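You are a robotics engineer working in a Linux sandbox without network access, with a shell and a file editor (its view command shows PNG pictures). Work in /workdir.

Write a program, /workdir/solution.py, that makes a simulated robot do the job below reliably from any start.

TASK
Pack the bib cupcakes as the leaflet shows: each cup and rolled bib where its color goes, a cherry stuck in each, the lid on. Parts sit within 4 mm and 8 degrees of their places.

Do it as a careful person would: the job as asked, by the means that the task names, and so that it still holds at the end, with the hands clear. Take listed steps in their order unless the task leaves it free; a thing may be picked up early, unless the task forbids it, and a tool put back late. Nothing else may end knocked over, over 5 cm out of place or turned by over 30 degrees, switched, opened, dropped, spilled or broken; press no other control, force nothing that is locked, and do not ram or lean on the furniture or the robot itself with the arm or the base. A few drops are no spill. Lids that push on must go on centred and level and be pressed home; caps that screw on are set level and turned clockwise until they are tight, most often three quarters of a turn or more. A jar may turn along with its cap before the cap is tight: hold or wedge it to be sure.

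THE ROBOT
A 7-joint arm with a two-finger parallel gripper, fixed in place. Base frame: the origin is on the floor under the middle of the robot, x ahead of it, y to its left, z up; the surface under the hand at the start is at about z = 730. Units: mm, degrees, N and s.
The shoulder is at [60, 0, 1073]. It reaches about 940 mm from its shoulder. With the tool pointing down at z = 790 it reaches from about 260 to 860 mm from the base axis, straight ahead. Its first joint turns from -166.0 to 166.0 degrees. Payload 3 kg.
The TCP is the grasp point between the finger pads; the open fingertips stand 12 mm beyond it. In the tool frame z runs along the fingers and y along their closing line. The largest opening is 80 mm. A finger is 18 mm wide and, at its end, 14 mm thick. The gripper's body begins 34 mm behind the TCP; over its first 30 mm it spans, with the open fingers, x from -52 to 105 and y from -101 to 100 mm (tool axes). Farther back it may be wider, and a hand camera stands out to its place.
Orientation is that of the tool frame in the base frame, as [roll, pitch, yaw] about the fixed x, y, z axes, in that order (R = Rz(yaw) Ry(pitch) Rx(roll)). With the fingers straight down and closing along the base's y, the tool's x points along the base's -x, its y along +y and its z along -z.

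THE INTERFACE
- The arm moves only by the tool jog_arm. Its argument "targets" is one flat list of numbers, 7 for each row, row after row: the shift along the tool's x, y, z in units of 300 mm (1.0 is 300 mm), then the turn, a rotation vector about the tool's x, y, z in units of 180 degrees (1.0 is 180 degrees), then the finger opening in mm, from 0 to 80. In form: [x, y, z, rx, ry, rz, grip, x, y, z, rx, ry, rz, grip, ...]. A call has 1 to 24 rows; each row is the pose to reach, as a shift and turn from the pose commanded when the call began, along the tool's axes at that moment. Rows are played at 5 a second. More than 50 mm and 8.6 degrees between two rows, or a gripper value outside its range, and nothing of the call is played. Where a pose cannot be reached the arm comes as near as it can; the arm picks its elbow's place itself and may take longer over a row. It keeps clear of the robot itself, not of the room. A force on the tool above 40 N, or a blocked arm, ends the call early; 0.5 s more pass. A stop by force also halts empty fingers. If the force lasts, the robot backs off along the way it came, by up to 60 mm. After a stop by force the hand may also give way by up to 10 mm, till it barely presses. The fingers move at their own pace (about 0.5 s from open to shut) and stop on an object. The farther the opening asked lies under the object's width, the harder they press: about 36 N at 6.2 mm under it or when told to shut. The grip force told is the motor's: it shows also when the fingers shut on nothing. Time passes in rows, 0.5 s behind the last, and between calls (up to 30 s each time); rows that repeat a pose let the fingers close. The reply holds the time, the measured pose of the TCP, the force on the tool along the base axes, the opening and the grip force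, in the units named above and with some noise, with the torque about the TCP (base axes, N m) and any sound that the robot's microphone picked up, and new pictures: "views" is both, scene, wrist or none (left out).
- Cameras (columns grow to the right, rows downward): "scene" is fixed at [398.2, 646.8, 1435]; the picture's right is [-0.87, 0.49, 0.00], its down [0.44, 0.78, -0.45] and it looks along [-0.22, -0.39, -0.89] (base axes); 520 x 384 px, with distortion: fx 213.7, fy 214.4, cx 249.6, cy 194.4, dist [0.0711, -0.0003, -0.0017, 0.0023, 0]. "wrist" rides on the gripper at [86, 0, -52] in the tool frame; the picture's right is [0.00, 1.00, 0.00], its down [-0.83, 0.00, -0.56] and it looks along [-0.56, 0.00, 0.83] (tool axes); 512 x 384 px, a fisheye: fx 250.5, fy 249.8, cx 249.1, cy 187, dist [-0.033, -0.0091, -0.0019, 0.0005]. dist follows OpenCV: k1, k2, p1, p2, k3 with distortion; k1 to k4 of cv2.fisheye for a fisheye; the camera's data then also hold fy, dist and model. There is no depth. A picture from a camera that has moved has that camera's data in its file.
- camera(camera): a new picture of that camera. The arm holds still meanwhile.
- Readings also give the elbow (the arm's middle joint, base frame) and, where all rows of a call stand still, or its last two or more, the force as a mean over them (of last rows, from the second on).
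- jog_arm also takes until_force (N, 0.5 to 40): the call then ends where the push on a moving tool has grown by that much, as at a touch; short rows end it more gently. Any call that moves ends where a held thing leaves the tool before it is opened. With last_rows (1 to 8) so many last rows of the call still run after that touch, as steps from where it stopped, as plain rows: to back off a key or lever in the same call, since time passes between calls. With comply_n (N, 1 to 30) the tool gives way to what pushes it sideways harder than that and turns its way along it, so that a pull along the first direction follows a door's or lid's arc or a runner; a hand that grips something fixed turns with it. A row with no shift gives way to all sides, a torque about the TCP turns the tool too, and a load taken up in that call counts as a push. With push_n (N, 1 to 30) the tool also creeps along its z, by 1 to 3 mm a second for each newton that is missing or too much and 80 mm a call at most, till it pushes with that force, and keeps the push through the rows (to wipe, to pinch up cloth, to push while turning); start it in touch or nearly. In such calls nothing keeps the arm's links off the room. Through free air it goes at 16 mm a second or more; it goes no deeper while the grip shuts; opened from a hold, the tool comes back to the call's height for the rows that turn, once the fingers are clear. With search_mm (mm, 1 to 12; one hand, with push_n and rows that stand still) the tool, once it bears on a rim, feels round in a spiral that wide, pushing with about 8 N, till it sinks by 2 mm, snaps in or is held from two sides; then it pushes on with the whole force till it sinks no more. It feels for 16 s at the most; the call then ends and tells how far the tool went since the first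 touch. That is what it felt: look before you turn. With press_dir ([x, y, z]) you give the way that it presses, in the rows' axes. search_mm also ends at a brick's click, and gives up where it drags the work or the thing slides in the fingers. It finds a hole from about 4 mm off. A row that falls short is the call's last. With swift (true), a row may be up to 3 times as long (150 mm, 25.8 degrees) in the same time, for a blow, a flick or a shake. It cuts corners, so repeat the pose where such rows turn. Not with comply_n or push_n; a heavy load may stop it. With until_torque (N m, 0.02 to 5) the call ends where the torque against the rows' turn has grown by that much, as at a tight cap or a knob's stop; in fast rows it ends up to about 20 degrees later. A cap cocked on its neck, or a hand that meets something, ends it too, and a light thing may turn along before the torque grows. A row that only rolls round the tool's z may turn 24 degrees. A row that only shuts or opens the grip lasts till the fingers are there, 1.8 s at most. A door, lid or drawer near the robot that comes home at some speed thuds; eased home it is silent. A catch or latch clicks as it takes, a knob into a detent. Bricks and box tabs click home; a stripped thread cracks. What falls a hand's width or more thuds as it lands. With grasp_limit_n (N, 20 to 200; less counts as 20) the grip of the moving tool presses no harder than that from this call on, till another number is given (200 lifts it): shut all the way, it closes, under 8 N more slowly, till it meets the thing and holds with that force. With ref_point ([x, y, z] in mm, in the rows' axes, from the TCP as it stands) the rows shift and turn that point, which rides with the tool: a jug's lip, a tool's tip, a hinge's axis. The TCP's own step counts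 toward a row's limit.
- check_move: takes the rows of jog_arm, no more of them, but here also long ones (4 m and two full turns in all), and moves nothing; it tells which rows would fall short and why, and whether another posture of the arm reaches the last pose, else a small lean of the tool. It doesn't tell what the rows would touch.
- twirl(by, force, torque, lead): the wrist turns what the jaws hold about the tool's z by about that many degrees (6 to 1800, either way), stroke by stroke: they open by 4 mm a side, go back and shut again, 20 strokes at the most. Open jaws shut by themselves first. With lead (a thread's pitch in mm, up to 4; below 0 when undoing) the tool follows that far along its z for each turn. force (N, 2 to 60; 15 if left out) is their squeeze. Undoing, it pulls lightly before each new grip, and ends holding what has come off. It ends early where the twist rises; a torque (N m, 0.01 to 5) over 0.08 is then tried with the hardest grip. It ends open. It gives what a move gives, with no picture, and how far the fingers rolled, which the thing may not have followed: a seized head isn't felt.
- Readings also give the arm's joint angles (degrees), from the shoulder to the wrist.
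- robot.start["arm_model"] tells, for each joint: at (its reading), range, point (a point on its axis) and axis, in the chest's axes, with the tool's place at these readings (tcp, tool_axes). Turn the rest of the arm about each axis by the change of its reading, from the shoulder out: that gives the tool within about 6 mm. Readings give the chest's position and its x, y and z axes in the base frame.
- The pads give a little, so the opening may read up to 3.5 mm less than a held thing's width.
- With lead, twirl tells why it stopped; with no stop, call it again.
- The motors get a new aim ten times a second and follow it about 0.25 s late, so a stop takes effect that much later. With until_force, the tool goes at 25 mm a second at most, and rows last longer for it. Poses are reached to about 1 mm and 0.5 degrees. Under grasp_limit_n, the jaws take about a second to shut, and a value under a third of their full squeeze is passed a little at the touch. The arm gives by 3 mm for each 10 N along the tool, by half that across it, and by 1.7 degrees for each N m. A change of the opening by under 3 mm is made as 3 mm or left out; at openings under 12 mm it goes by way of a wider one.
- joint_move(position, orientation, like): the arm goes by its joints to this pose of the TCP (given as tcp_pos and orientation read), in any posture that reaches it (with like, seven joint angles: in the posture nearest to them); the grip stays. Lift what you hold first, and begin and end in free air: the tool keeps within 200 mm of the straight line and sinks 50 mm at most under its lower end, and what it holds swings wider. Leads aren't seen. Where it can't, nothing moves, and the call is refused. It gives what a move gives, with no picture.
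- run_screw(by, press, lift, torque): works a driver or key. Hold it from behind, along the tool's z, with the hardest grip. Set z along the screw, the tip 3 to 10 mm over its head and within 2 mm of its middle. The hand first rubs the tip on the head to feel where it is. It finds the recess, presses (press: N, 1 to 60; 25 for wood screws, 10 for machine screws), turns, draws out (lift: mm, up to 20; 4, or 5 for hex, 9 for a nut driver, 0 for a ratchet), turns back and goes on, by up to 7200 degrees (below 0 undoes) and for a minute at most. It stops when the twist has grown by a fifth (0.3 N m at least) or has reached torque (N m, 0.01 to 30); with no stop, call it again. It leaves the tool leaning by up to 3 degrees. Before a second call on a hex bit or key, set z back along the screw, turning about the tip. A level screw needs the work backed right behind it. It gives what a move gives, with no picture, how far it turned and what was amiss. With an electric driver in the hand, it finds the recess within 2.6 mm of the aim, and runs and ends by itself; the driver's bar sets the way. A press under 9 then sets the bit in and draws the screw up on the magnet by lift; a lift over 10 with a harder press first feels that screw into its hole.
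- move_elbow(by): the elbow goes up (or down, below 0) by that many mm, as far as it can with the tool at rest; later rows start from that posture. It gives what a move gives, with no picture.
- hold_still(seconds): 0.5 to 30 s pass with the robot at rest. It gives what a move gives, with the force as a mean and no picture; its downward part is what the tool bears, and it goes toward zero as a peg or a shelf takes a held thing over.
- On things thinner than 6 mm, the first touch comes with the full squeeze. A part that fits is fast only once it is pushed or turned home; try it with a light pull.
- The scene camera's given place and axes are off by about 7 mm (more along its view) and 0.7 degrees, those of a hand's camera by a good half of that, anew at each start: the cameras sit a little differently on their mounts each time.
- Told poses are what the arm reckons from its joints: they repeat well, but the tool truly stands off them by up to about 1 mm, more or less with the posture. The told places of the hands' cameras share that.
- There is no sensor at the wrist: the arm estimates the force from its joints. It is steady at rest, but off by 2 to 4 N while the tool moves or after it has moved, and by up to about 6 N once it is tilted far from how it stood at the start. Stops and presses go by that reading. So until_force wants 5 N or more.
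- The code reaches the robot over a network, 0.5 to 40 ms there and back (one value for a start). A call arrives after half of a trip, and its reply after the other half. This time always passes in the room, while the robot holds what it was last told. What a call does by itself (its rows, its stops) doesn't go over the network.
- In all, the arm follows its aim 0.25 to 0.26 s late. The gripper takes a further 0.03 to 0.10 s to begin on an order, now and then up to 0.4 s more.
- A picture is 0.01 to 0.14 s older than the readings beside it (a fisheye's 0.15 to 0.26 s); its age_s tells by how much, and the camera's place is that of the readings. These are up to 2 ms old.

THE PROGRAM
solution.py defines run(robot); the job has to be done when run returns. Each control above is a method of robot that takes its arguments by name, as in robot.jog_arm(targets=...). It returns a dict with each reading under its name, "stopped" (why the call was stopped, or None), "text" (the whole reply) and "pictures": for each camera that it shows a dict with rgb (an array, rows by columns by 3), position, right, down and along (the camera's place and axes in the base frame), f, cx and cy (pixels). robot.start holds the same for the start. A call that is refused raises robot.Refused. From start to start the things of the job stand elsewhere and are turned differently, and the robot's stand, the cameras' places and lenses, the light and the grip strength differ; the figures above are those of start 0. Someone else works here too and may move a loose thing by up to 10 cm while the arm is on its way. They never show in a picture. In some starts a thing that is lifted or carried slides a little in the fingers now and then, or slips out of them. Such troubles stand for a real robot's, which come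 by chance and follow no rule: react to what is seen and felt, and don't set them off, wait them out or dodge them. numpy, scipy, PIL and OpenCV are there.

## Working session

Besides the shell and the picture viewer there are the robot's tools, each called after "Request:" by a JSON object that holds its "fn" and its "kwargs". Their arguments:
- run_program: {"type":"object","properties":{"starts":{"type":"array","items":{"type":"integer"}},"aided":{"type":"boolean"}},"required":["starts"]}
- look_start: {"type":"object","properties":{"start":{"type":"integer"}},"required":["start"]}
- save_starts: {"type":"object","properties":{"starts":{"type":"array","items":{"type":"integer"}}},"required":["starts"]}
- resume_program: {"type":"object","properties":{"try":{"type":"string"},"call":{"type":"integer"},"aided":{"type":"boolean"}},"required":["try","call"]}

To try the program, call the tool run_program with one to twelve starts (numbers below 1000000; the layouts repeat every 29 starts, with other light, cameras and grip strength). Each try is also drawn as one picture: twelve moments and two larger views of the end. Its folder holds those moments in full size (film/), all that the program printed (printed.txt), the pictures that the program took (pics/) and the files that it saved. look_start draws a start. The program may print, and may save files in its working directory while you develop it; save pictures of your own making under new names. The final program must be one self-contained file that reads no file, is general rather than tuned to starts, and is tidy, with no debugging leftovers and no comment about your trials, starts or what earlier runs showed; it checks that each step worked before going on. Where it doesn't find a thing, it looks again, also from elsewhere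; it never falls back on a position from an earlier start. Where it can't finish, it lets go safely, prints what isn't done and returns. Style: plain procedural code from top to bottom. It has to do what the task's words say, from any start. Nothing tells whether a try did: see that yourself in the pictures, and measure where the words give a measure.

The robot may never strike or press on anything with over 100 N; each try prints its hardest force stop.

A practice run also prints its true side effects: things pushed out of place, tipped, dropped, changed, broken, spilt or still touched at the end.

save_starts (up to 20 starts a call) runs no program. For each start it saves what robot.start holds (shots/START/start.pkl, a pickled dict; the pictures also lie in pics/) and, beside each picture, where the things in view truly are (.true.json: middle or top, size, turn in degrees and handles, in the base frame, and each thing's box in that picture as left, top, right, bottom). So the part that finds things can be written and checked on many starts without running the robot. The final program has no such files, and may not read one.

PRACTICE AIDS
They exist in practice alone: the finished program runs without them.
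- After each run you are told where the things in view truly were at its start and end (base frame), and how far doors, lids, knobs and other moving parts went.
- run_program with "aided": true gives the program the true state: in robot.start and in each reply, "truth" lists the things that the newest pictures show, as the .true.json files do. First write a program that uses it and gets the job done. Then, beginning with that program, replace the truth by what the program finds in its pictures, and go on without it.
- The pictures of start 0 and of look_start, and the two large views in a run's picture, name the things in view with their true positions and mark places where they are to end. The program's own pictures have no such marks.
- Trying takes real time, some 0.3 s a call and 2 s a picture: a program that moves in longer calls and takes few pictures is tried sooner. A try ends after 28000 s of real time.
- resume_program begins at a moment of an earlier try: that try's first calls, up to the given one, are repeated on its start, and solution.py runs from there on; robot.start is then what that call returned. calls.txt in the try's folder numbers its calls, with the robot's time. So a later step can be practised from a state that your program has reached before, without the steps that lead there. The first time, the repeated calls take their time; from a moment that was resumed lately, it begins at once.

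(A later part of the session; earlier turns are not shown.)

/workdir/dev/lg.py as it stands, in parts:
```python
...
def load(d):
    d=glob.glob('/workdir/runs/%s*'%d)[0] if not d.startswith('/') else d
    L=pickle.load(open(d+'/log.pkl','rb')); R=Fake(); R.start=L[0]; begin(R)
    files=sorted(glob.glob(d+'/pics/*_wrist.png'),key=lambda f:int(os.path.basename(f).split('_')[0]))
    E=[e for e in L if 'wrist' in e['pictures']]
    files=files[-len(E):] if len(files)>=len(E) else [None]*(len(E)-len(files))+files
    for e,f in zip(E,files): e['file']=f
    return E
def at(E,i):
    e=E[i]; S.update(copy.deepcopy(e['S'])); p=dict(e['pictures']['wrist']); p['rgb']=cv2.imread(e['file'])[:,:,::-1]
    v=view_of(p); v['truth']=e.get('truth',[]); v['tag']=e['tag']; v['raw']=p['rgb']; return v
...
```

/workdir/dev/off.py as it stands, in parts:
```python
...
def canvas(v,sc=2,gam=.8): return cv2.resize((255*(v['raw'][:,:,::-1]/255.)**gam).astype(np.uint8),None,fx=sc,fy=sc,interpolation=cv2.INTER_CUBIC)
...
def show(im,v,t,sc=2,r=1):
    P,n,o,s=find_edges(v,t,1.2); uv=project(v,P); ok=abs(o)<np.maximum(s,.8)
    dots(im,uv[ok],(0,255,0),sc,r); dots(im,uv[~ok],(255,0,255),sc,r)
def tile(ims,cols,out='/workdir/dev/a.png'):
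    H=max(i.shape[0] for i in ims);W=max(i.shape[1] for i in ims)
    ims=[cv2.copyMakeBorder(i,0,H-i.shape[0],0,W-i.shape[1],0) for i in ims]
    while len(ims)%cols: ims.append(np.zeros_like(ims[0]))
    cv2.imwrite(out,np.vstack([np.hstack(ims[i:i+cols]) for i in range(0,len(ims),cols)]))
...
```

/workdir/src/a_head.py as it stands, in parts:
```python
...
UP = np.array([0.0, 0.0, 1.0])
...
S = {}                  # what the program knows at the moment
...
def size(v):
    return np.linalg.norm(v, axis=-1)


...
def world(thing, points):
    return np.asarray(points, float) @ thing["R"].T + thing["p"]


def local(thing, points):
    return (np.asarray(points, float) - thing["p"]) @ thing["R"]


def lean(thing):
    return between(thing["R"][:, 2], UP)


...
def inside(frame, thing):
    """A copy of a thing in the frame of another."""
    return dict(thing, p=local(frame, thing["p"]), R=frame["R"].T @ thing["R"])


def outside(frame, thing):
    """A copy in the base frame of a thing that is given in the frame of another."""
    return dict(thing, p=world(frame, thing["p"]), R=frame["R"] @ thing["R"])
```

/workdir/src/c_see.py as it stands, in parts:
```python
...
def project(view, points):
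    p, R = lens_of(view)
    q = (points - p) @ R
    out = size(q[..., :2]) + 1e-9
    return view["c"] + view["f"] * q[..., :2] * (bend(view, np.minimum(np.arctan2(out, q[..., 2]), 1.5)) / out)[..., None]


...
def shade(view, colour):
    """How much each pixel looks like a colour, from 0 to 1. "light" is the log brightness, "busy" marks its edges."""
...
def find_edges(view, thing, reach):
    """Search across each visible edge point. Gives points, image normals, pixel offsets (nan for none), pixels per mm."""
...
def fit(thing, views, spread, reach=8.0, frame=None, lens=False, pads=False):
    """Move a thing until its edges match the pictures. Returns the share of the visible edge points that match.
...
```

```bash
cd /workdir; ls runs; cat dev/lg.py dev/r1.py dev/r2.py dev/q12.py
```

```text
002_start1
004_start14
005_start14
006_start14
007_start14
008_start14
009_start1
010_start29
010_start30
010_start31
010_start32
010_start33
010_start34
010_start35
010_start36
010_start37
010_start38
010_start39
010_start40
011_start29
012_start30
012_start31
012_start34
012_start35
012_start36
012_start38
012_start40
012_start42
012_start44
012_start48
012_start51
012_start55
013_start64
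014_start64
015_start64
016_start64
017_start64
018_start14
018_start64
019_start64
020_start64
020_start67
021_start64
022_start64
022_start70
023_start60
023_start70
023_start72
024_start60
024_start70
024_start72
# load a traced run: E=load(dir); v=at(E,picture number) restores S as it was and gives the view
from off import *
import copy
def load(d):
    d=glob.glob('/workdir/runs/%s*'%d)[0] if not d.startswith('/') else d
    L=pickle.load(open(d+'/log.pkl','rb')); R=Fake(); R.start=L[0]; begin(R)
    files=sorted(glob.glob(d+'/pics/*_wrist.png'),key=lambda f:int(os.path.basename(f).split('_')[0]))
    E=[e for e in L if 'wrist' in e['pictures']]
    files=files[-len(E):] if len(files)>=len(E) else [None]*(len(E)-len(files))+files
    for e,f in zip(E,files): e['file']=f
    return E
def at(E,i):
    e=E[i]; S.update(copy.deepcopy(e['S'])); p=dict(e['pictures']['wrist']); p['rgb']=cv2.imread(e['file'])[:,:,::-1]
    v=view_of(p); v['truth']=e.get('truth',[]); v['tag']=e['tag']; v['raw']=p['rgb']; return v
if __name__=='__main__':
    # lg.py run cols scale overlay pics...
    E=load(sys.argv[1]); sc=float(sys.argv[3]); ims=[]
    for i in map(int,sys.argv[5:]):
        v=at(E,i); im=canvas(v,sc)
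        if int(sys.argv[4]) and 'white' in S:
            for t in S['things']+([outside(v['tool'],S['load'])] if S['load'] else []):
                if t['kind']!='leaflet' and size(t['p']-v['p'])<330: show(im,v,t,sc,int(sc>1.5))
        im=im[::-1,::-1].copy(); cv2.putText(im,'%d %s'%(i,v['tag'].split('/')[-1]),(3,14),0,.5,(0,255,255),1); ims.append(im)
    tile(ims,int(sys.argv[2]))
from off import *
from multiprocessing import Pool
def setup(n):
    R=Fake(); R.start=pickle.load(open('/workdir/shots/%d/start.pkl'%n,'rb')); begin(R)
    T={}
    for f in glob.glob('/workdir/shots/%d/pics/*.true.json'%n):
        J=json.load(open(f)); J=J if isinstance(J,list) else J['things']
        for t in J: T[(t['name'],tuple(t['centre']))]=t
    return [x for x in map(from_truth,T.values()) if x]
def one(n):
    T=setup(n); g=lambda k:[t for t in T if t['kind']==k]
    ly=sum(lean(t)>45 for t in g('cherry'))
    if not g('box'): return n,ly,None
    box=g('box')[0]; base=[box]+g('lid')+g('tray')+[make('insert',world(box,UP*4),box['R'])]
    places=sorted([world(box,[x,y,7]) for x in(-40.5,40.5) for y in(-40.5,40.5)],key=lambda p:size(p[:2]))
    base+=[make('bib',p) for p in places]; out=[]
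    for full in 0,1:
      for tilt in 39,-53:
        row=[]
        for p in places:
            S['things']=base+[make('cherry',q+UP*66.7) for q in places if q is not p and full]
            ok=[0,0]
            for h in range(0,360,15):
                seat=aimed(p+UP*73.5,h,tilt)
                if clearance([seat],28)>0:
                    for e in 0,1: ok[e]+=within_reach([shifted(seat,UP*38),seat],EASE[e])
            row.append('%d/%d'%tuple(ok))
        out.append(' '.join('%5s'%x for x in row))
    return n,'%d/%d'%(ly,len(g('cherry'))),int(size(box['p'][:2])),int(wrap(yaw(box)-bearing(box['p']),90)),' |'.join(out)
if __name__=='__main__':
    for r in Pool(2).map(one,range(29)): print(*r)
from r1 import *
im=np.full((5*260,6*300,3),255,np.uint8)
for n in range(29):
    T=setup(n); g=lambda k:[t for t in T if t['kind']==k]
    if not g('tray'): print(n,'no tray'); continue
    tray=g('tray')[0]; S['things']=[tray]+g('cherry'); out=[]
    o=np.array([n%6*300+150,n//6*260+220]); P=lambda p:tuple((o+local(tray,p)[:2]*[1,-1]).astype(int).tolist())
    cv2.putText(im,str(n),tuple((o+[-140,-190]).tolist()),0,.6,(0,0,0),1)
    cv2.rectangle(im,tuple((o+[-125,-180]).tolist()),tuple((o+[125,30]).tolist()),(150,150,150),1)
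    for x,y in HOLDERS: cv2.rectangle(im,tuple((o+[x-11,-int(y)-11]).tolist()),tuple((o+[x+11,-int(y)+11]).tolist()),(60,140,200),-1)
    for c in g('cherry'):
        cv2.circle(im,P(c['p']),9,(0,0,200),-1); cv2.line(im,P(c['p']),P(world(c,-UP*34)),(0,0,0),2)
        if lean(c)>45:
            b=bearing(c['R'][:,2]); best=[]
            for op,offs in ((26,[(0,0)]),(22,[(0,0)]),(22,[(x,0) for x in(-4,0,4)])):
                r=-9
                for a in range(-45,46,9):
                    for x,y in offs:
                        q=aimed(c['p']+UP*5.1+way(b+a)*x,b+a); r=max(r,clearance([shifted(q,UP*z) for z in (0,4,8,12)],op,skip=c))
                best.append(round(r,1))
            out.append(tuple(map(float,best)))
    print(n,[x for x in out if x[0]<4])
cv2.imwrite('a.png',im)
from lg import *
ims=[]
for run,pics in (('024_start70',(48,49,54,55,73,83)),('024_start60',(55,)),('022_start64',(53,58,63))):
    E=load(run)
    for i in pics:
        v=at(E,i); held=outside(v['tool'],S['load']); p0=inside(v['tool'],held)
        q=fit(held,[v],[1.5,0.5,1.5,5,4,5],4,v['tool']); l=inside(v['tool'],held)
        T=min([t for t in v['truth'] if 'cherry' in t['name']],key=lambda t:size(t['centre']-held['p']))
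        print(i,'%.2f'%q,'was',p0['p'],p0['R'][0,2].round(2),'now',l['p'],l['R'][:2,2].round(2).tolist(),'err',world(held,-UP*12.7)-T['centre'],'lean %.1f/%d'%(lean(held),T['tilt']))
        sc=3;h=60;im=canvas(v,sc,.7); show(im,v,held,sc,1); c=project(v,world(held,-UP*12)).astype(int)
        ims.append(cv2.copyMakeBorder(im,h*sc,h*sc,h*sc,h*sc,0)[c[1]*sc:(c[1]+2*h)*sc,(c[0]+h//2)*sc:(c[0]+h+h//2)*sc][::-1,::-1].copy())
tile(ims,10)
```

```bash
cd /workdir; cat runs/024_start70/trace.txt | cut -c1-220 | tail -90
```

```text
c200 p47 pack_cherry: took cherry pose [662. 499. 856. 105.  -0.  -0.] w 16.5 j [ 37.  60.   4.  57.  -4.  63. -64.]
c202 p48 pack_cherry/bring: load [0.9 0.  0.3] [-0.0, -0.05, -1.0] w 16.5 err [ 1.  -0.5  1.9] lean 5.7/6 0.78 0.78 1
c202 p48 pack_cherry/bring: fit box 0.87 err [ 0.1  0.9 -0. ] yaw -0.3 lean 0.0/0
c204 p48 pack_cherry/bring: STOP stopped in row 10: the force on the tool changed by as much as was ask [321.5 553.2 829. ] F [ 0.5 -0.1  2. ] w 16.5
c207 p49 pack_cherry/bring: load [1.5 0.  0.1] [0.2, -0.05, -0.98] w 16.5 err [-0.   0.8  2.9] lean 11.9/3 0.69 0.82 8
c207 p49 pack_cherry/bring: fit box 0.82 err [ 0.1  1.1 -0. ] yaw -0.3 lean 0.0/0
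c209 p49 pack_cherry: seated pose [320.3 553.6 808.3 104.8 -11.1  -3. ] dz 4.8 F [0.3 0.7 1.4] j [ 65.  36.   2. 107. -14.  45. -27.]
c214 p50 confirm/inspect: fit box 0.77 err [ 0.3  0.5 -0. ] yaw -0.4 lean 0.0/0
c214 p50 pack_cherry/confirm: fit cherry 1.00 err [-0.5  0.3 -0. ] lean 0.1/2
c218 p52 pack_cherry: tray [('cherry', 0.88), ('cherry', 0.9), ('cherry', 0.9)]
c220 p53 take/check_near: fit cherry 0.86 err [-0.4 -3.1 -0.2] lean 0.1/3
c226 p53 pack_cherry: took cherry pose [699. 455. 856. 105.   0.   0.] w 16.3 j [ 36.  60.  -1.  56.   2.  64. -70.]
c228 p54 pack_cherry/bring: load [-1.2 -0.1  1.3] [0.21, 0.05, -0.98] w 16.3 err [-0.1  1.   1.7] lean 12.6/5 0.69 0.78 8
c228 p54 pack_cherry/bring: fit box 0.87 err [ 0.7  0.5 -0. ] yaw -0.5 lean 0.0/0
c230 p54 pack_cherry/bring: STOP stopped in row 11: the force on the tool changed by as much as was ask [380.2 491.4 828.4] F [ 0.4 -0.6 -1.1] w 16.3
c233 p55 pack_cherry/bring: load [-1.5 -0.1  1.2] [0.4, 0.05, -0.91] w 16.3 err [-2.1  6.3  1. ] lean 11.6/21 0.74 0.85 9
c233 p55 pack_cherry/bring: fit box 0.86 err [ 0.5  0.6 -0. ] yaw -0.4 lean 0.0/0
c235 p55 pack_cherry: seated pose [379.4 491.2 809.9 104.8 -23.8   2.7] dz 4.5 F [-0.5 -0.1  1.1] j [ 63.  38.  -3. 102. -14.  60. -34.]
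c240 p56 confirm/inspect: fit box 0.79 err [ 0.5  0.3 -0. ] yaw -0.4 lean 0.0/0
c240 p56 pack_cherry/confirm: fit cherry 0.92 err [-3.2 10.  -2. ] dir 67 lean 0.2/57
c244 p58 pack_cherry: tray [('cherry', 0.9), ('cherry', 0.89)]
c246 p59 pack_cherry/measure_stick: fit cherry 0.93 err [ 0.2 -0.7  0.5] dir -1 lean 79.6/78
c246 p59 pack_cherry/measure_stick: fit cherry 0.93 err [-0.1 -0.6  0.2] dir -3 lean 78.0/78
c249 p60 pack_cherry/measure_stick: fit cherry 0.90 err [ 0.2 -1.   0.4] dir -1 lean 78.9/78
c249 p60 pack_cherry/measure_stick: fit cherry 0.88 err [ 0.1 -1.4  0.1] dir 1 lean 77.5/78
c249 p60 pack_cherry: stick err [-0.3 -1.3  0.2] dir -1 lean 78.0/78
c249 p60 pack_cherry: plan None 0.1s
c249 p60 lay_out/take: plan None 0.1s
c249 p60 lay_out/take: TROUBLE no way to take the cherry
c251 p60 pack_cherry/read_tray: elbow [ 31.  16.   1. 114.  -1.  50.   3.] t 434.7 moved [ 0.  -0.2 -0.4]
c254 p62 pack_cherry: tray [('cherry', 0.9), ('cherry', 0.9)]
c256 p63 pack_cherry/measure_stick: fit cherry 0.92 err [-0.1 -0.2  0.6] dir -2 lean 80.1/78
c256 p63 pack_cherry/measure_stick: fit cherry 0.90 err [-0.3 -0.1  0.2] dir -4 lean 78.3/78
c259 p64 pack_cherry/measure_stick: fit cherry 0.90 err [-0.2 -1.   0.5] dir -2 lean 79.6/78
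c259 p64 pack_cherry/measure_stick: fit cherry 0.95 err [ 0.2 -0.9  0. ] dir -0 lean 77.4/78
c259 p64 pack_cherry: stick err [-0.3 -0.9  0.2] dir -2 lean 78.0/78
c259 p64 pack_cherry: plan None 0.1s
c259 p64 lay_out/take: plan None 0.1s
c259 p64 lay_out/take: TROUBLE no way to take the cherry
c263 p66 pack_cherry: tray [('cherry', 0.9), ('cherry', 0.9)]
c265 p67 pack_cherry/measure_stick: fit cherry 0.90 err [-0.3 -0.2  0.6] dir -2 lean 80.1/78
c265 p67 pack_cherry/measure_stick: fit cherry 0.90 err [-0.6 -0.1  0.3] dir -4 lean 78.4/78
c268 p68 pack_cherry/measure_stick: fit cherry 0.87 err [-0.3 -1.2  0.6] dir -2 lean 80.0/78
c268 p68 pack_cherry/measure_stick: fit cherry 0.93 err [ 0.1 -1.1  0.1] dir 0 lean 77.7/78
c268 p68 pack_cherry: stick err [-0.5 -1.1  0.2] dir -2 lean 78.0/78
c268 p68 pack_cherry: plan None 0.1s
c270 p69 take/check_near: fit cherry 0.97 err [ 0.2 -0.   0.3] dir -1 lean 78.6/78
c276 p69 pack_cherry/lay_out: took cherry pose [749. 385. 834. -58.   0.   0.] w 16.3 j [ 40.  66. -21.  52.  21.  65.  80.]
c284 p70 pack_cherry/measure_stick: fit cherry 0.90 err [-0.1  1.2 -0. ] dir -2 lean 77.2/78
c284 p70 pack_cherry/measure_stick: fit cherry 0.90 err [0.2 1.  0.3] dir -1 lean 78.9/78
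c287 p71 pack_cherry/measure_stick: fit cherry 0.97 err [0.2 0.5 0.5] dir 1 lean 79.7/78
c287 p71 pack_cherry/measure_stick: fit cherry 1.00 err [ 0.6  0.6 -0. ] dir 3 lean 77.1/78
c287 p71 pack_cherry: stick err [0.  0.7 0.2] dir 0 lean 78.0/78
c289 p72 take/check_near: fit cherry 1.00 err [-0.   0.7  0. ] dir -0 lean 77.5/78
c295 p72 pack_cherry: took cherry pose [555. 272. 837.  76. -39.  -0.] w 16.5 j [ 43.  39.  -7.  98. -20.  76. -29.]
c297 p73 pack_cherry/bring: load [-4.  -0.1  4.5] [-0.63, 0.01, -0.78] w 16.5 err [ 1.8 -0.8  0.3] lean 0.5/1 0.75 0.8 19
c297 p73 pack_cherry/bring: fit box 0.59 err [ 0.8  1.4 -0. ] yaw 0.1 lean 0.0/0
c299 p73 pack_cherry: seated pose [383.5 601.8 809.  120.4  38.8   0.7] dz 4.4 F [0.7 1.  2.8] j [ 18.  53.  43. 106.  12.  20. -88.]
c304 p74 confirm/inspect: fit box 0.89 err [ 0.6  0.7 -0. ] yaw -0.4 lean 0.0/0
c304 p74 pack_cherry/confirm: fit cherry 0.97 err [ 0.9 -0.1 -0. ] lean 0.1/5
c308 p76 pack_cherry: tray [('cherry', 0.9)]
c311 p77 pack_cherry/measure_stick: fit cherry 0.90 err [-0.2 -0.4  0.3] dir -1 lean 78.7/78
c311 p77 pack_cherry/measure_stick: fit cherry 0.92 err [-0.2 -0.5  0.3] dir -1 lean 78.6/78
c314 p78 pack_cherry/measure_stick: fit cherry 1.00 err [-0.1  0.2  0.5] dir 1 lean 79.5/78
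c314 p78 pack_cherry/measure_stick: fit cherry 0.98 err [-0.1  0.3  0.3] dir 1 lean 78.5/78
c314 p78 pack_cherry: stick err [-0.1  0.   0.2] dir 0 lean 78.0/78
c314 p78 pack_cherry: plan None 0.3s
c316 p79 take/check_near: fit cherry 0.91 err [-0.4 -1.   0.2] dir -0 lean 78.2/78
c322 p79 pack_cherry/lay_out: took cherry pose [706. 334. 834.  12.  -0.   0.] w 16.3 j [27. 48.  1. 81. -0. 51. 16.]
c330 p80 pack_cherry/measure_stick: fit cherry 0.90 err [-0.   0.5  0.3] dir -2 lean 78.6/78
c330 p80 pack_cherry/measure_stick: fit cherry 0.90 err [-0.1  0.6  0.2] dir -3 lean 78.2/78
c333 p81 pack_cherry/measure_stick: fit cherry 1.00 err [ 0.  -0.3  0.6] dir 0 lean 79.9/78
c333 p81 pack_cherry/measure_stick: fit cherry 1.00 err [ 0.2 -0.4  0.1] dir 2 lean 77.9/78
c333 p81 pack_cherry: stick err [-0.2 -0.   0.2] dir -0 lean 78.0/78
c335 p82 take/check_near: fit cherry 1.00 err [-0.1 -0.2  0. ] dir -1 lean 77.5/78
c341 p82 pack_cherry: took cherry pose [554. 272. 837.  45. -39.  -0.] w 16.7 j [ 29.  44.   4.  87. -11.  87.  -8.]
c343 p83 pack_cherry/bring: load [-3.8 -0.1  5.1] [-0.63, 0.01, -0.78] w 16.7 err [ 0.9 -0.5  0.6] lean 0.8/3 0.8 0.8 1
c343 p83 pack_cherry/bring: fit box 0.69 err [ 0.7  1.3 -0. ] yaw -0.4 lean 0.0/0
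c345 p83 pack_cherry: seated pose [439.4 542.6 808.3 119.6  38.9   0.8] dz 3.0 F [-0.6  0.6  4.3] j [  2.  58.  50. 109.  -4.  23. -82.]
c350 p84 confirm/inspect: fit box 0.88 err [ 0.7  0.6 -0. ] yaw -0.3 lean 0.0/0
c350 p84 pack_cherry/confirm: fit cherry 0.94 err [-0.7  0.8 -0. ] lean 0.3/3
c352 p85 take/check_near: fit lid 0.91 err [-0.5 -0.4 -0.5] yaw 0.4 lean 0.1/0
c358 p85 pack_lid: took lid pose [268. 826. 919.  43.  20.   0.] w 17.6 j [ 75.  63.   7.  46. -20.  55.  43.]
c360 p86 pack_lid/bring: load [32.4  0.1 96.1] [-0.34, -0.0, -0.94] w 17.6 err [-0.3  0.6 -1.1] yaw -0.1 lean 0.2/0 0.74 0.74 19
c360 p86 pack_lid/bring: fit box 0.55 err [ 0.5  1.  -0. ] yaw -0.4 lean 0.0/0
c362 p86 pack_lid/bring: STOP stopped in row 23: the force on the tool changed by as much as was ask [380.5 547.  852.1] F [-0.5  0.5  2. ] w 17.6
c362 p86 pack_lid: seated pose [380.5 547.  852.1 134.4  20.1  -0.2] dz -1.3 F [-0.5  0.5  2. ] j [ 12.  43.  46. 112. -16.  35. -72.]
c363 p86 pack_lid: STOP stopped in row 5: the force on the tool changed by as much as was aske [380.7 546.9 852.1] F [-0.4  0.   2.8] w 17.6
c368 p87 confirm/inspect: fit box 0.55 err [ 0.7  0.2 -0. ] yaw 0.4 lean 0.0/0
c368 p87 pack_lid/confirm: fit lid 0.83 err [ 1.4 -0.4 -0.3] yaw 0.3 lean 0.2/0
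```

```bash
cd /workdir/dev; cat off.py; cat > q13.py <<'E'
from lg import *
ims=[]
for run,pics in (('024_start70',(48,49,54,55,73,83)),('024_start60',(55,)),('022_start64',(53,58,63))):
    E=load(run)
    for i in pics:
        v=at(E,i); held=outside(v['tool'],S['load']); 
        sc=5;h=40; c=project(v,world(held,-UP*22)).astype(int)
        a=cv2.resize(v['raw'][c[1]-h:c[1]+h,c[0]-15:c[0]+15],None,fx=sc,fy=sc,interpolation=cv2.INTER_CUBIC)
        w=cv2.resize((255*shade(v,'wood')).astype(np.uint8)[c[1]-h:c[1]+h,c[0]-15:c[0]+15],None,fx=sc,fy=sc,interpolation=cv2.INTER_NEAREST)
        ims.append(np.vstack([a[::-1,::-1,::-1],cv2.cvtColor(w,cv2.COLOR_GRAY2BGR)[::-1,::-1]]).copy())
cv2.imwrite('a.png',np.hstack(ims))
E
python q13.py
```

```text
# offline helpers: load recorded runs as views
import sys,os,glob,pickle,json,time,numpy as np,cv2
np.set_printoptions(suppress=True,precision=1,linewidth=170)
src=''.join(open(f).read() for f in sorted(glob.glob('/workdir/src/*.py'))); open('/workdir/dev/sol.py','w').write(src)
sys.path.insert(0,'/workdir/dev')
import sol; from sol import *
KIND={'cupcake box':'box','card insert':'insert','clear lid':'lid','baking cup':'cup','rolled bib':'bib','felt cherry pick':'cherry','bib tray':'tray','bib cupcake leaflet':'leaflet'}
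class Fake: pass
def open_run(d):
    L=pickle.load(open(d+'/log.pkl','rb')); R=Fake(); R.start=L[0]; begin(R)
    files=sorted(glob.glob(d+'/pics/*_wrist.png'),key=lambda f:int(os.path.basename(f).split('_')[0])); E=[]; last=None
    for e in L:
        if 'orientation' in e: last=e
        if 'wrist' in e['pictures']: e['last']=last; e['file']=files[len(E)] if len(E)<len(files) else None; E.append(e)
    return E
def get(e):
    note(e['last']); p=dict(e['pictures']['wrist']); p['rgb']=cv2.imread(e['file'])[:,:,::-1]
    v=view_of(p); v['truth']=e.get('truth',[]); v['tag']=e['tag']; v['raw']=p['rgb']; return v
def from_truth(t):
    k=KIND.get(t['name']); c=np.array(t['centre'],float); R=rz(t['yaw'])
    if k=='cherry':
        if t['tilt']<20: return make(k,c+UP*12.6,colour='red')
        R=R@turn([t['tilt'],0,0]); return make(k,np.r_[(c+R[:,2]*12.7)[:2],743.7],R,'red')
    if k: return make(k,c-UP*{'box':18,'insert':24,'lid':48,'cup':19,'bib':28,'tray':9,'leaflet':0}[k],R)
def truth(v,k=None): return [x for x in map(from_truth,v['truth']) if x and (k is None or x['kind']==k)]
def canvas(v,sc=2,gam=.8): return cv2.resize((255*(v['raw'][:,:,::-1]/255.)**gam).astype(np.uint8),None,fx=sc,fy=sc,interpolation=cv2.INTER_CUBIC)
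def dots(im,uv,col,sc=2,r=0):
    for u in uv:
        x,y=np.round((u+.5)*sc-.5).astype(int); cv2.circle(im,(int(x),int(y)),r,col,-1)
def show(im,v,t,sc=2,r=1):
    P,n,o,s=find_edges(v,t,1.2); uv=project(v,P); ok=abs(o)<np.maximum(s,.8)
    dots(im,uv[ok],(0,255,0),sc,r); dots(im,uv[~ok],(255,0,255),sc,r)
def tile(ims,cols,out='/workdir/dev/a.png'):
    H=max(i.shape[0] for i in ims);W=max(i.shape[1] for i in ims)
    ims=[cv2.copyMakeBorder(i,0,H-i.shape[0],0,W-i.shape[1],0) for i in ims]
    while len(ims)%cols: ims.append(np.zeros_like(ims[0]))
    cv2.imwrite(out,np.vstack([np.hstack(ims[i:i+cols]) for i in range(0,len(ims),cols)]))
RUNS=sorted(glob.glob('/workdir/runs/01[12]_*'))
CAL=pickle.load(open('/workdir/dev/cal.pkl','rb')) if os.path.exists('/workdir/dev/cal.pkl') else {}
def prep(d,cal=True):
    E=open_run(d)
    if cal: S['lens']=CAL[d].copy(); S['calibrated']=True
    V=[get(e) for e in E]; balance([v for v in V if v['tag']=='survey']); return V
def coloured(v,things):
    for t in things:
        if t['kind'] in('cup','bib'):
            P=world(t,grid([-10,0,10],[-10,0,10],[38 if t['kind']=='cup' else 48])); cs=('white','brown') if t['kind']=='cup' else ('blue','green','yellow','pink')
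            t['colour']=max(cs,key=lambda c:sum(sample(shade(w,c)*w['open'],project(w,P)).sum() for w in v))
    return things
```

View /workdir/dev/a.png

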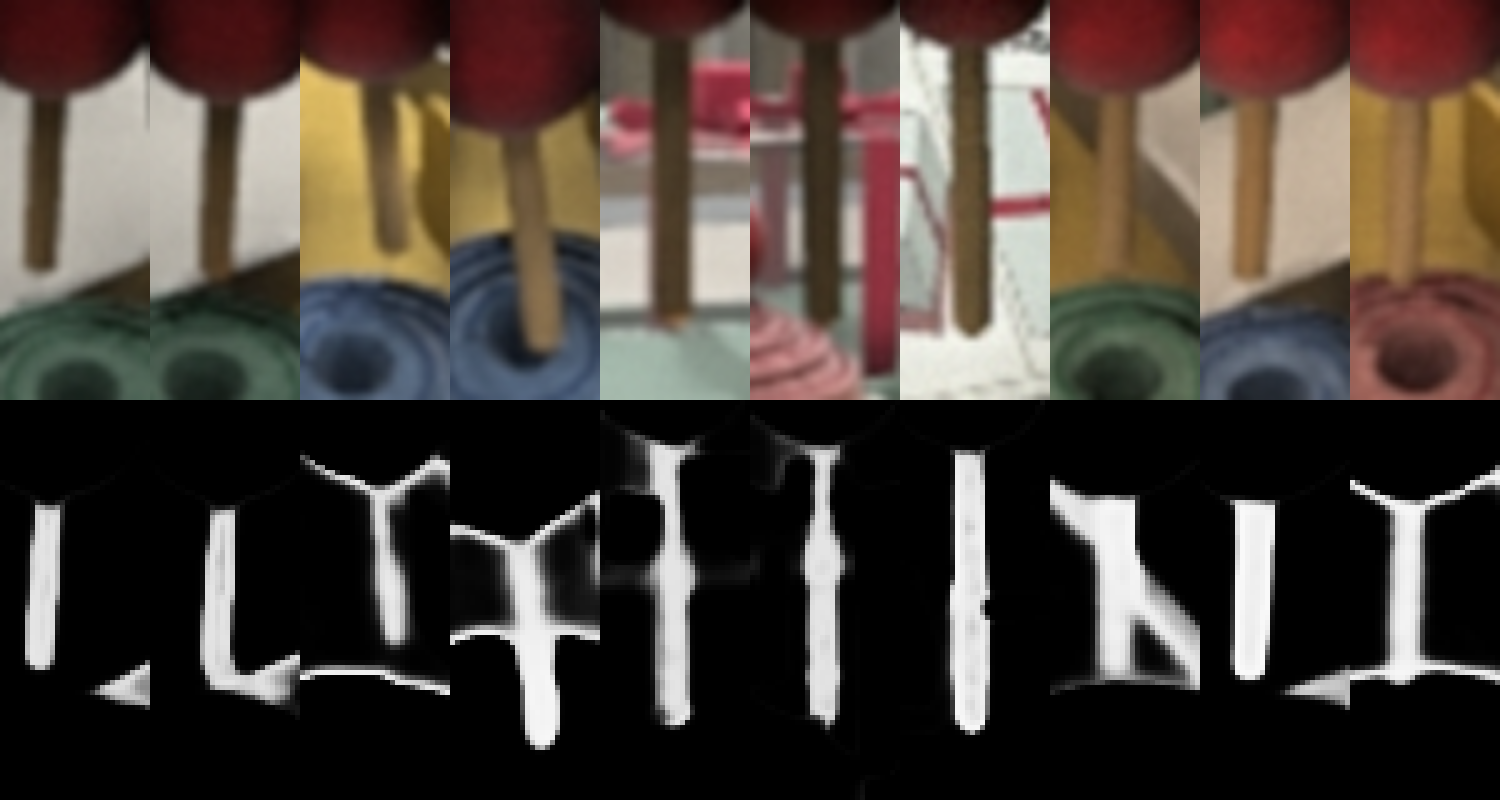

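```bash
cd /workdir/dev; cat > q14.py <<'E'
from lg import *
ims=[]
for run,pics in (('024_start70',(48,49,54,55,73,83)),('024_start60',(55,)),('022_start64',(53,58,63))):
    E=load(run)
    for i in pics:
        v=at(E,i); held=outside(v['tool'],S['load']); p0=inside(v['tool'],held)
        q=fit(held,[v],[1.5,0.5,0.3,5,4,5],4,v['tool']); l=inside(v['tool'],held)
        T=min([t for t in v['truth'] if 'cherry' in t['name']],key=lambda t:size(t['centre']-held['p']))
        P,n,o,s=find_edges(v,held,4)
        L=local(held,P); tip=L[:,2]<-32.6
        print(i,'%.2f'%q,'was',p0['p'],p0['R'][0,2].round(2),'now',l['p'],l['R'][:2,2].round(2).tolist(),'err',(world(held,-UP*12.7)-T['centre'])@v['tool']['R'],'lean %.1f/%d'%(lean(held),T['tilt']),'ball off %.2f'%np.nanmedian((o/s)[L[:,2]>-9]), o[-8:][[0,-1]], n[-1].round(2))
        sc=8;h=42;im=canvas(v,sc,.7); show(im,v,held,sc,2); c=project(v,world(held,-UP*14)).astype(int)
        ims.append(im[(c[1]-h)*sc:(c[1]+h+8)*sc,(c[0]-9)*sc:(c[0]+9)*sc][::-1,::-1].copy())
tile(ims,10)
E
python q14.py
```

```text
48 0.98 was [ 0.  -0.1  1.9] 0.0 now [-0.8  0.   1.6] [-0.1, -0.05] err [ 0.2 -0.7 -0.7] lean 8.3/6 ball off 0.35 [-6.4 -0.2] [ 0.1 -1. ]
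49 0.96 was [0.9 0.  0.3] -0.0 now [1.4 0.1 0.2] [0.04, -0.05] err [ 1.1 -0.2 -2.5] lean 2.9/3 ball off 0.11 [ 0.5 -0.4] [ 0.1 -1. ]
54 0.96 was [-0.1 -0.   2.8] 0.0 now [-2.7 -0.   2.4] [-0.06, 0.08] err [ 0.9 -0.4 -0.3] lean 5.8/5 ball off 0.25 [0.  0.3] [-0.1 -1. ]
55 0.79 was [-1.2 -0.1  1.3] 0.21 now [-1.6 -0.   1.1] [0.19, 0.08] err [-3.6  0.3 -1.6] lean 2.0/21 ball off 0.17 [nan nan] [-0.1 -1. ]
73 0.96 was [-4.8  0.   5.5] -0.62 now [-4.9 -0.1  5.3] [-0.67, 0.01] err [ 0.7 -1.2 -0.9] lean 3.2/1 ball off 0.08 [0.3 0.6] [-0. -1.]
83 0.94 was [-5.   0.   6.4] -0.62 now [-5.2 -0.1  6.1] [-0.64, 0.01] err [-0.9 -0.5 -0.1] lean 1.5/3 ball off 0.16 [0.2 0.1] [-0. -1.]
55 0.96 was [-5.5 -0.   6.8] -0.62 now [-4.7  0.2  6.6] [-0.62, 0.01] err [-0.1  0.7 -0.6] lean 0.7/1 ball off 0.28 [ 0.  -0.2] [-0. -1.]
53 0.94 was [ 0.1 -0.   1.9] 0.01 now [-1.1 -0.4  1.7] [0.01, -0.04] err [-1.2 -0.1 -0.2] lean 2.9/3 ball off 0.18 [0.3 0. ] [ 0. -1.]
58 0.98 was [0.2 0.  1.8] 0.0 now [-0.3 -0.   1.6] [0.03, -0.06] err [-1.1  0.4 -1.3] lean 3.7/3 ball off 0.18 [ 0.  -0.1] [ 0.1 -1. ]
63 0.98 was [-0.3 -0.   2.3] -0.0 now [-0.4 -0.1  2. ] [0.03, -0.03] err [-1.8 -0.3 -0.2] lean 2.9/3 ball off 0.30 [ 1.8 -0.9] [ 0. -1.]
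```

View /workdir/dev/a.png

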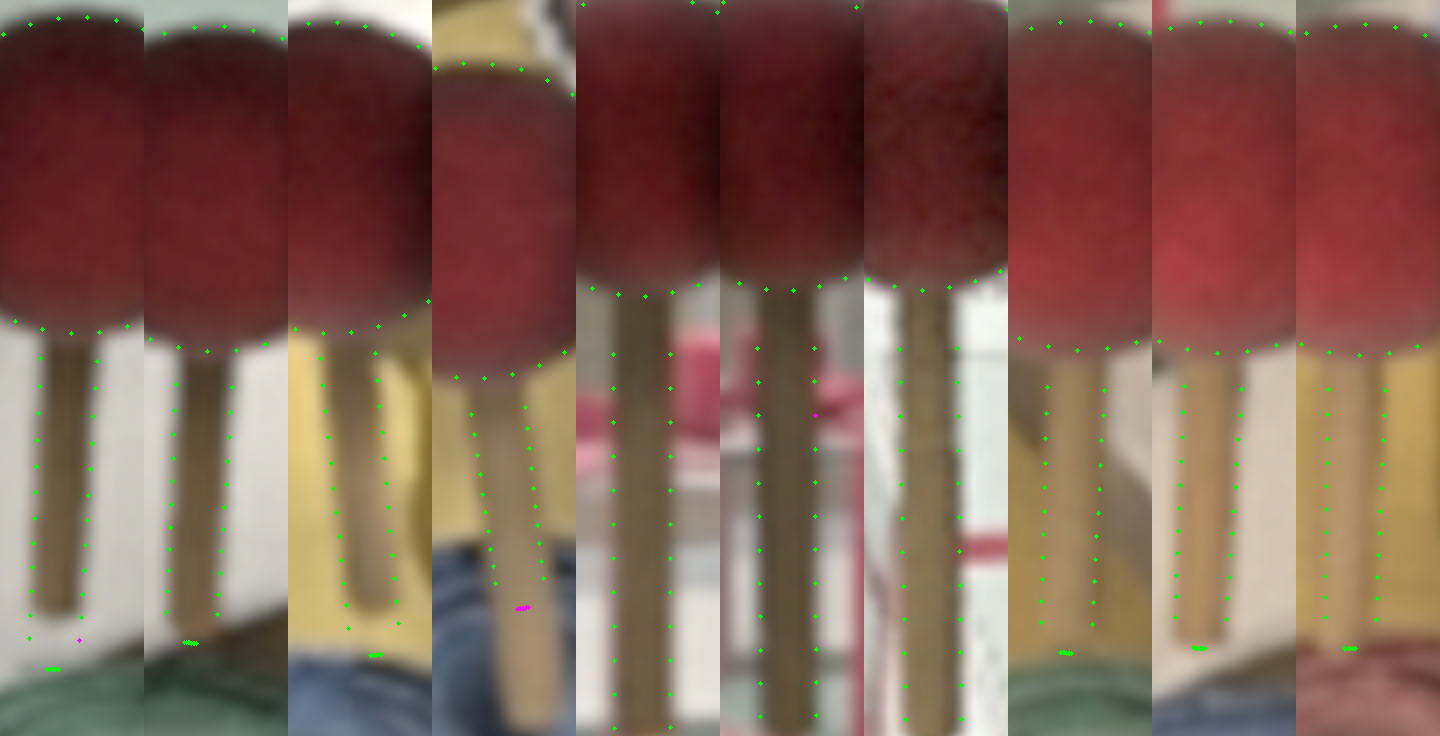

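```bash
cd /workdir; grep -n "STOP\|TROUBLE\|SOUND" runs/02[1-4]*/trace.txt | grep -v "changed by as much" | cut -c1-230; tail -8 runs/021_start64/trace.txt | cut -c1-230; ls runs/021_start64; tail -12 runs/021_start64/calls.txt | cut -c1-200
```

```text
runs/021_start64/trace.txt:82:c163 p39 pack_round/bring: STOP stopped in row 7: the held thing left the tool; the commanded pose is  [394.6 406.2 868. ] F [ 0.3  0.4 -0.9] w 22.3
runs/021_start64/trace.txt:83:c163 p39 pack_round/bring: TROUBLE the arm stopped: stopped in row 7: the held thing left the tool; the commanded pose is now the measured one
runs/022_start64/trace.txt:113:c210 p49 pack_round/confirm: TROUBLE the yellow bib is not in its place
runs/022_start64/trace.txt:156:c300 p71 pack_cherry/take: TROUBLE no way to take the cherry
runs/022_start64/trace.txt:172:c327 p78 pack_cherry/take: TROUBLE no way to take the cherry
runs/022_start64/trace.txt:188:c354 p85 pack_cherry/take: TROUBLE no way to take the cherry
runs/022_start70/trace.txt:9:c20 p10 pack_insert/take: TROUBLE no way to take the insert
runs/022_start70/trace.txt:12:c22 p11 pack_insert/take: TROUBLE no way to take the insert
runs/022_start70/trace.txt:15:c24 p12 pack_insert/take: TROUBLE no way to take the insert
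runs/022_start70/trace.txt:32:c49 p17 pack_round/confirm: TROUBLE the brown cup is not in its place
runs/022_start70/trace.txt:35:c51 p18 pack_round/take: TROUBLE no way to take the white cup
runs/022_start70/trace.txt:38:c53 p19 pack_round/take: TROUBLE no way to take the white cup
runs/022_start70/trace.txt:41:c55 p20 pack_round/take: TROUBLE no way to take the white cup
runs/022_start70/trace.txt:44:c57 p21 pack_round/take: TROUBLE no way to take the white cup
runs/022_start70/trace.txt:47:c59 p22 pack_round/take: TROUBLE no way to take the white cup
runs/022_start70/trace.txt:50:c61 p23 pack_round/take: TROUBLE no way to take the white cup
runs/022_start70/trace.txt:53:c63 p24 pack_round/take: TROUBLE no way to take the brown cup
runs/022_start70/trace.txt:56:c65 p25 pack_round/take: TROUBLE no way to take the brown cup
runs/022_start70/trace.txt:59:c67 p26 pack_round/take: TROUBLE no way to take the brown cup
runs/022_start70/trace.txt:72:c96 p32 pack_round/bring: TROUBLE no way to carry the blue bib
runs/023_start60/trace.txt:45:c90 p24 take/check_near: TROUBLE the white cup is not where it was
runs/023_start60/trace.txt:48:c94 p26 take/check_near: TROUBLE the white cup is not where it was
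runs/023_start60/trace.txt:51:c98 p28 take/check_near: TROUBLE the white cup is not where it was
runs/023_start70/trace.txt:19:c45 p13 pack_round/take: TROUBLE the grip on the brown cup failed
runs/023_start70/trace.txt:41:c88 p23 take/check_near: TROUBLE the white cup is not where it was
runs/023_start70/trace.txt:44:c92 p25 take/check_near: TROUBLE the white cup is not where it was
runs/023_start70/trace.txt:47:c96 p27 take/check_near: TROUBLE the white cup is not where it was
runs/023_start72/trace.txt:37:c71 p19 take/check_near: TROUBLE the white cup is not where it was
runs/023_start72/trace.txt:41:c76 p21 take/check_near: TROUBLE the white cup is not where it was
runs/023_start72/trace.txt:45:c81 p23 take/check_near: TROUBLE the white cup is not where it was
runs/024_start60/trace.txt:118:c254 p61 pack_cherry/take: TROUBLE the hand met something on its way to the cherry
runs/024_start60/trace.txt:127:c265 p66 pack_cherry/take: TROUBLE no way to take the cherry
runs/024_start60/trace.txt:137:c280 p71 pack_cherry/take: TROUBLE the hand met something on its way to the cherry
runs/024_start70/trace.txt:115:c249 p60 lay_out/take: TROUBLE no way to take the cherry
runs/024_start70/trace.txt:125:c259 p64 lay_out/take: TROUBLE no way to take the cherry
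runs/024_start72/trace.txt:12:c29 p10 pack_insert/bring: TROUBLE the insert has slipped out of the hand
runs/024_start72/trace.txt:25:c57 p19 pack_round/take: TROUBLE no way to take the white cup
runs/024_start72/trace.txt:28:c61 p21 pack_round/take: TROUBLE no way to take the white cup
runs/024_start72/trace.txt:31:c65 p23 pack_round/take: TROUBLE no way to take the white cup
c147 p36 pack_round: seated pose [284.5 564.6 784.6  28.5   0.3  -0.2] dz -0.9 F [0.  0.3 0.5] j [ 51.  38.  17. 113. -20.  32.  53.]
c152 p37 confirm/inspect: fit box 0.85 err [-0.8  1.3 -0. ] yaw 0.6 lean 0.0/0
c152 p37 pack_round/confirm: fit blue bib 0.84 err [-1.3 -0.5 -0. ] lean 0.0/0
c154 p38 pack_round: tray [('pink bib', 0.71), ('yellow bib', 0.73)]
c156 p39 take/check_near: fit pink bib 0.98 err [-1.4  0.1  0. ] lean 0.0/0
c162 p39 pack_round: took pink bib pose [556. 345. 868.  30.   0.   0.] w 45.0 j [ 25.  26.  10. 116.  -7.  39.  10.]
c163 p39 pack_round/bring: STOP stopped in row 7: the held thing left the tool; the commanded pose is  [394.6 406.2 868. ] F [ 0.3  0.4 -0.9] w 22.3
c163 p39 pack_round/bring: TROUBLE the arm stopped: stopped in row 7: the held thing left the tool; the commanded pose is now the measured one
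calls.txt
film
film.png
log.pkl
pics
printed.txt
solution.py
trace.txt
152 299.1 s camera
153 302.0 s jog_arm
154 302.0 s camera
155 306.2 s jog_arm
156 306.2 s camera
157 308.4 s jog_arm
158 311.1 s jog_arm
159 313.1 s jog_arm
160 315.0 s jog_arm
161 316.5 s jog_arm
162 317.8 s jog_arm
163 320.1 s jog_arm
```

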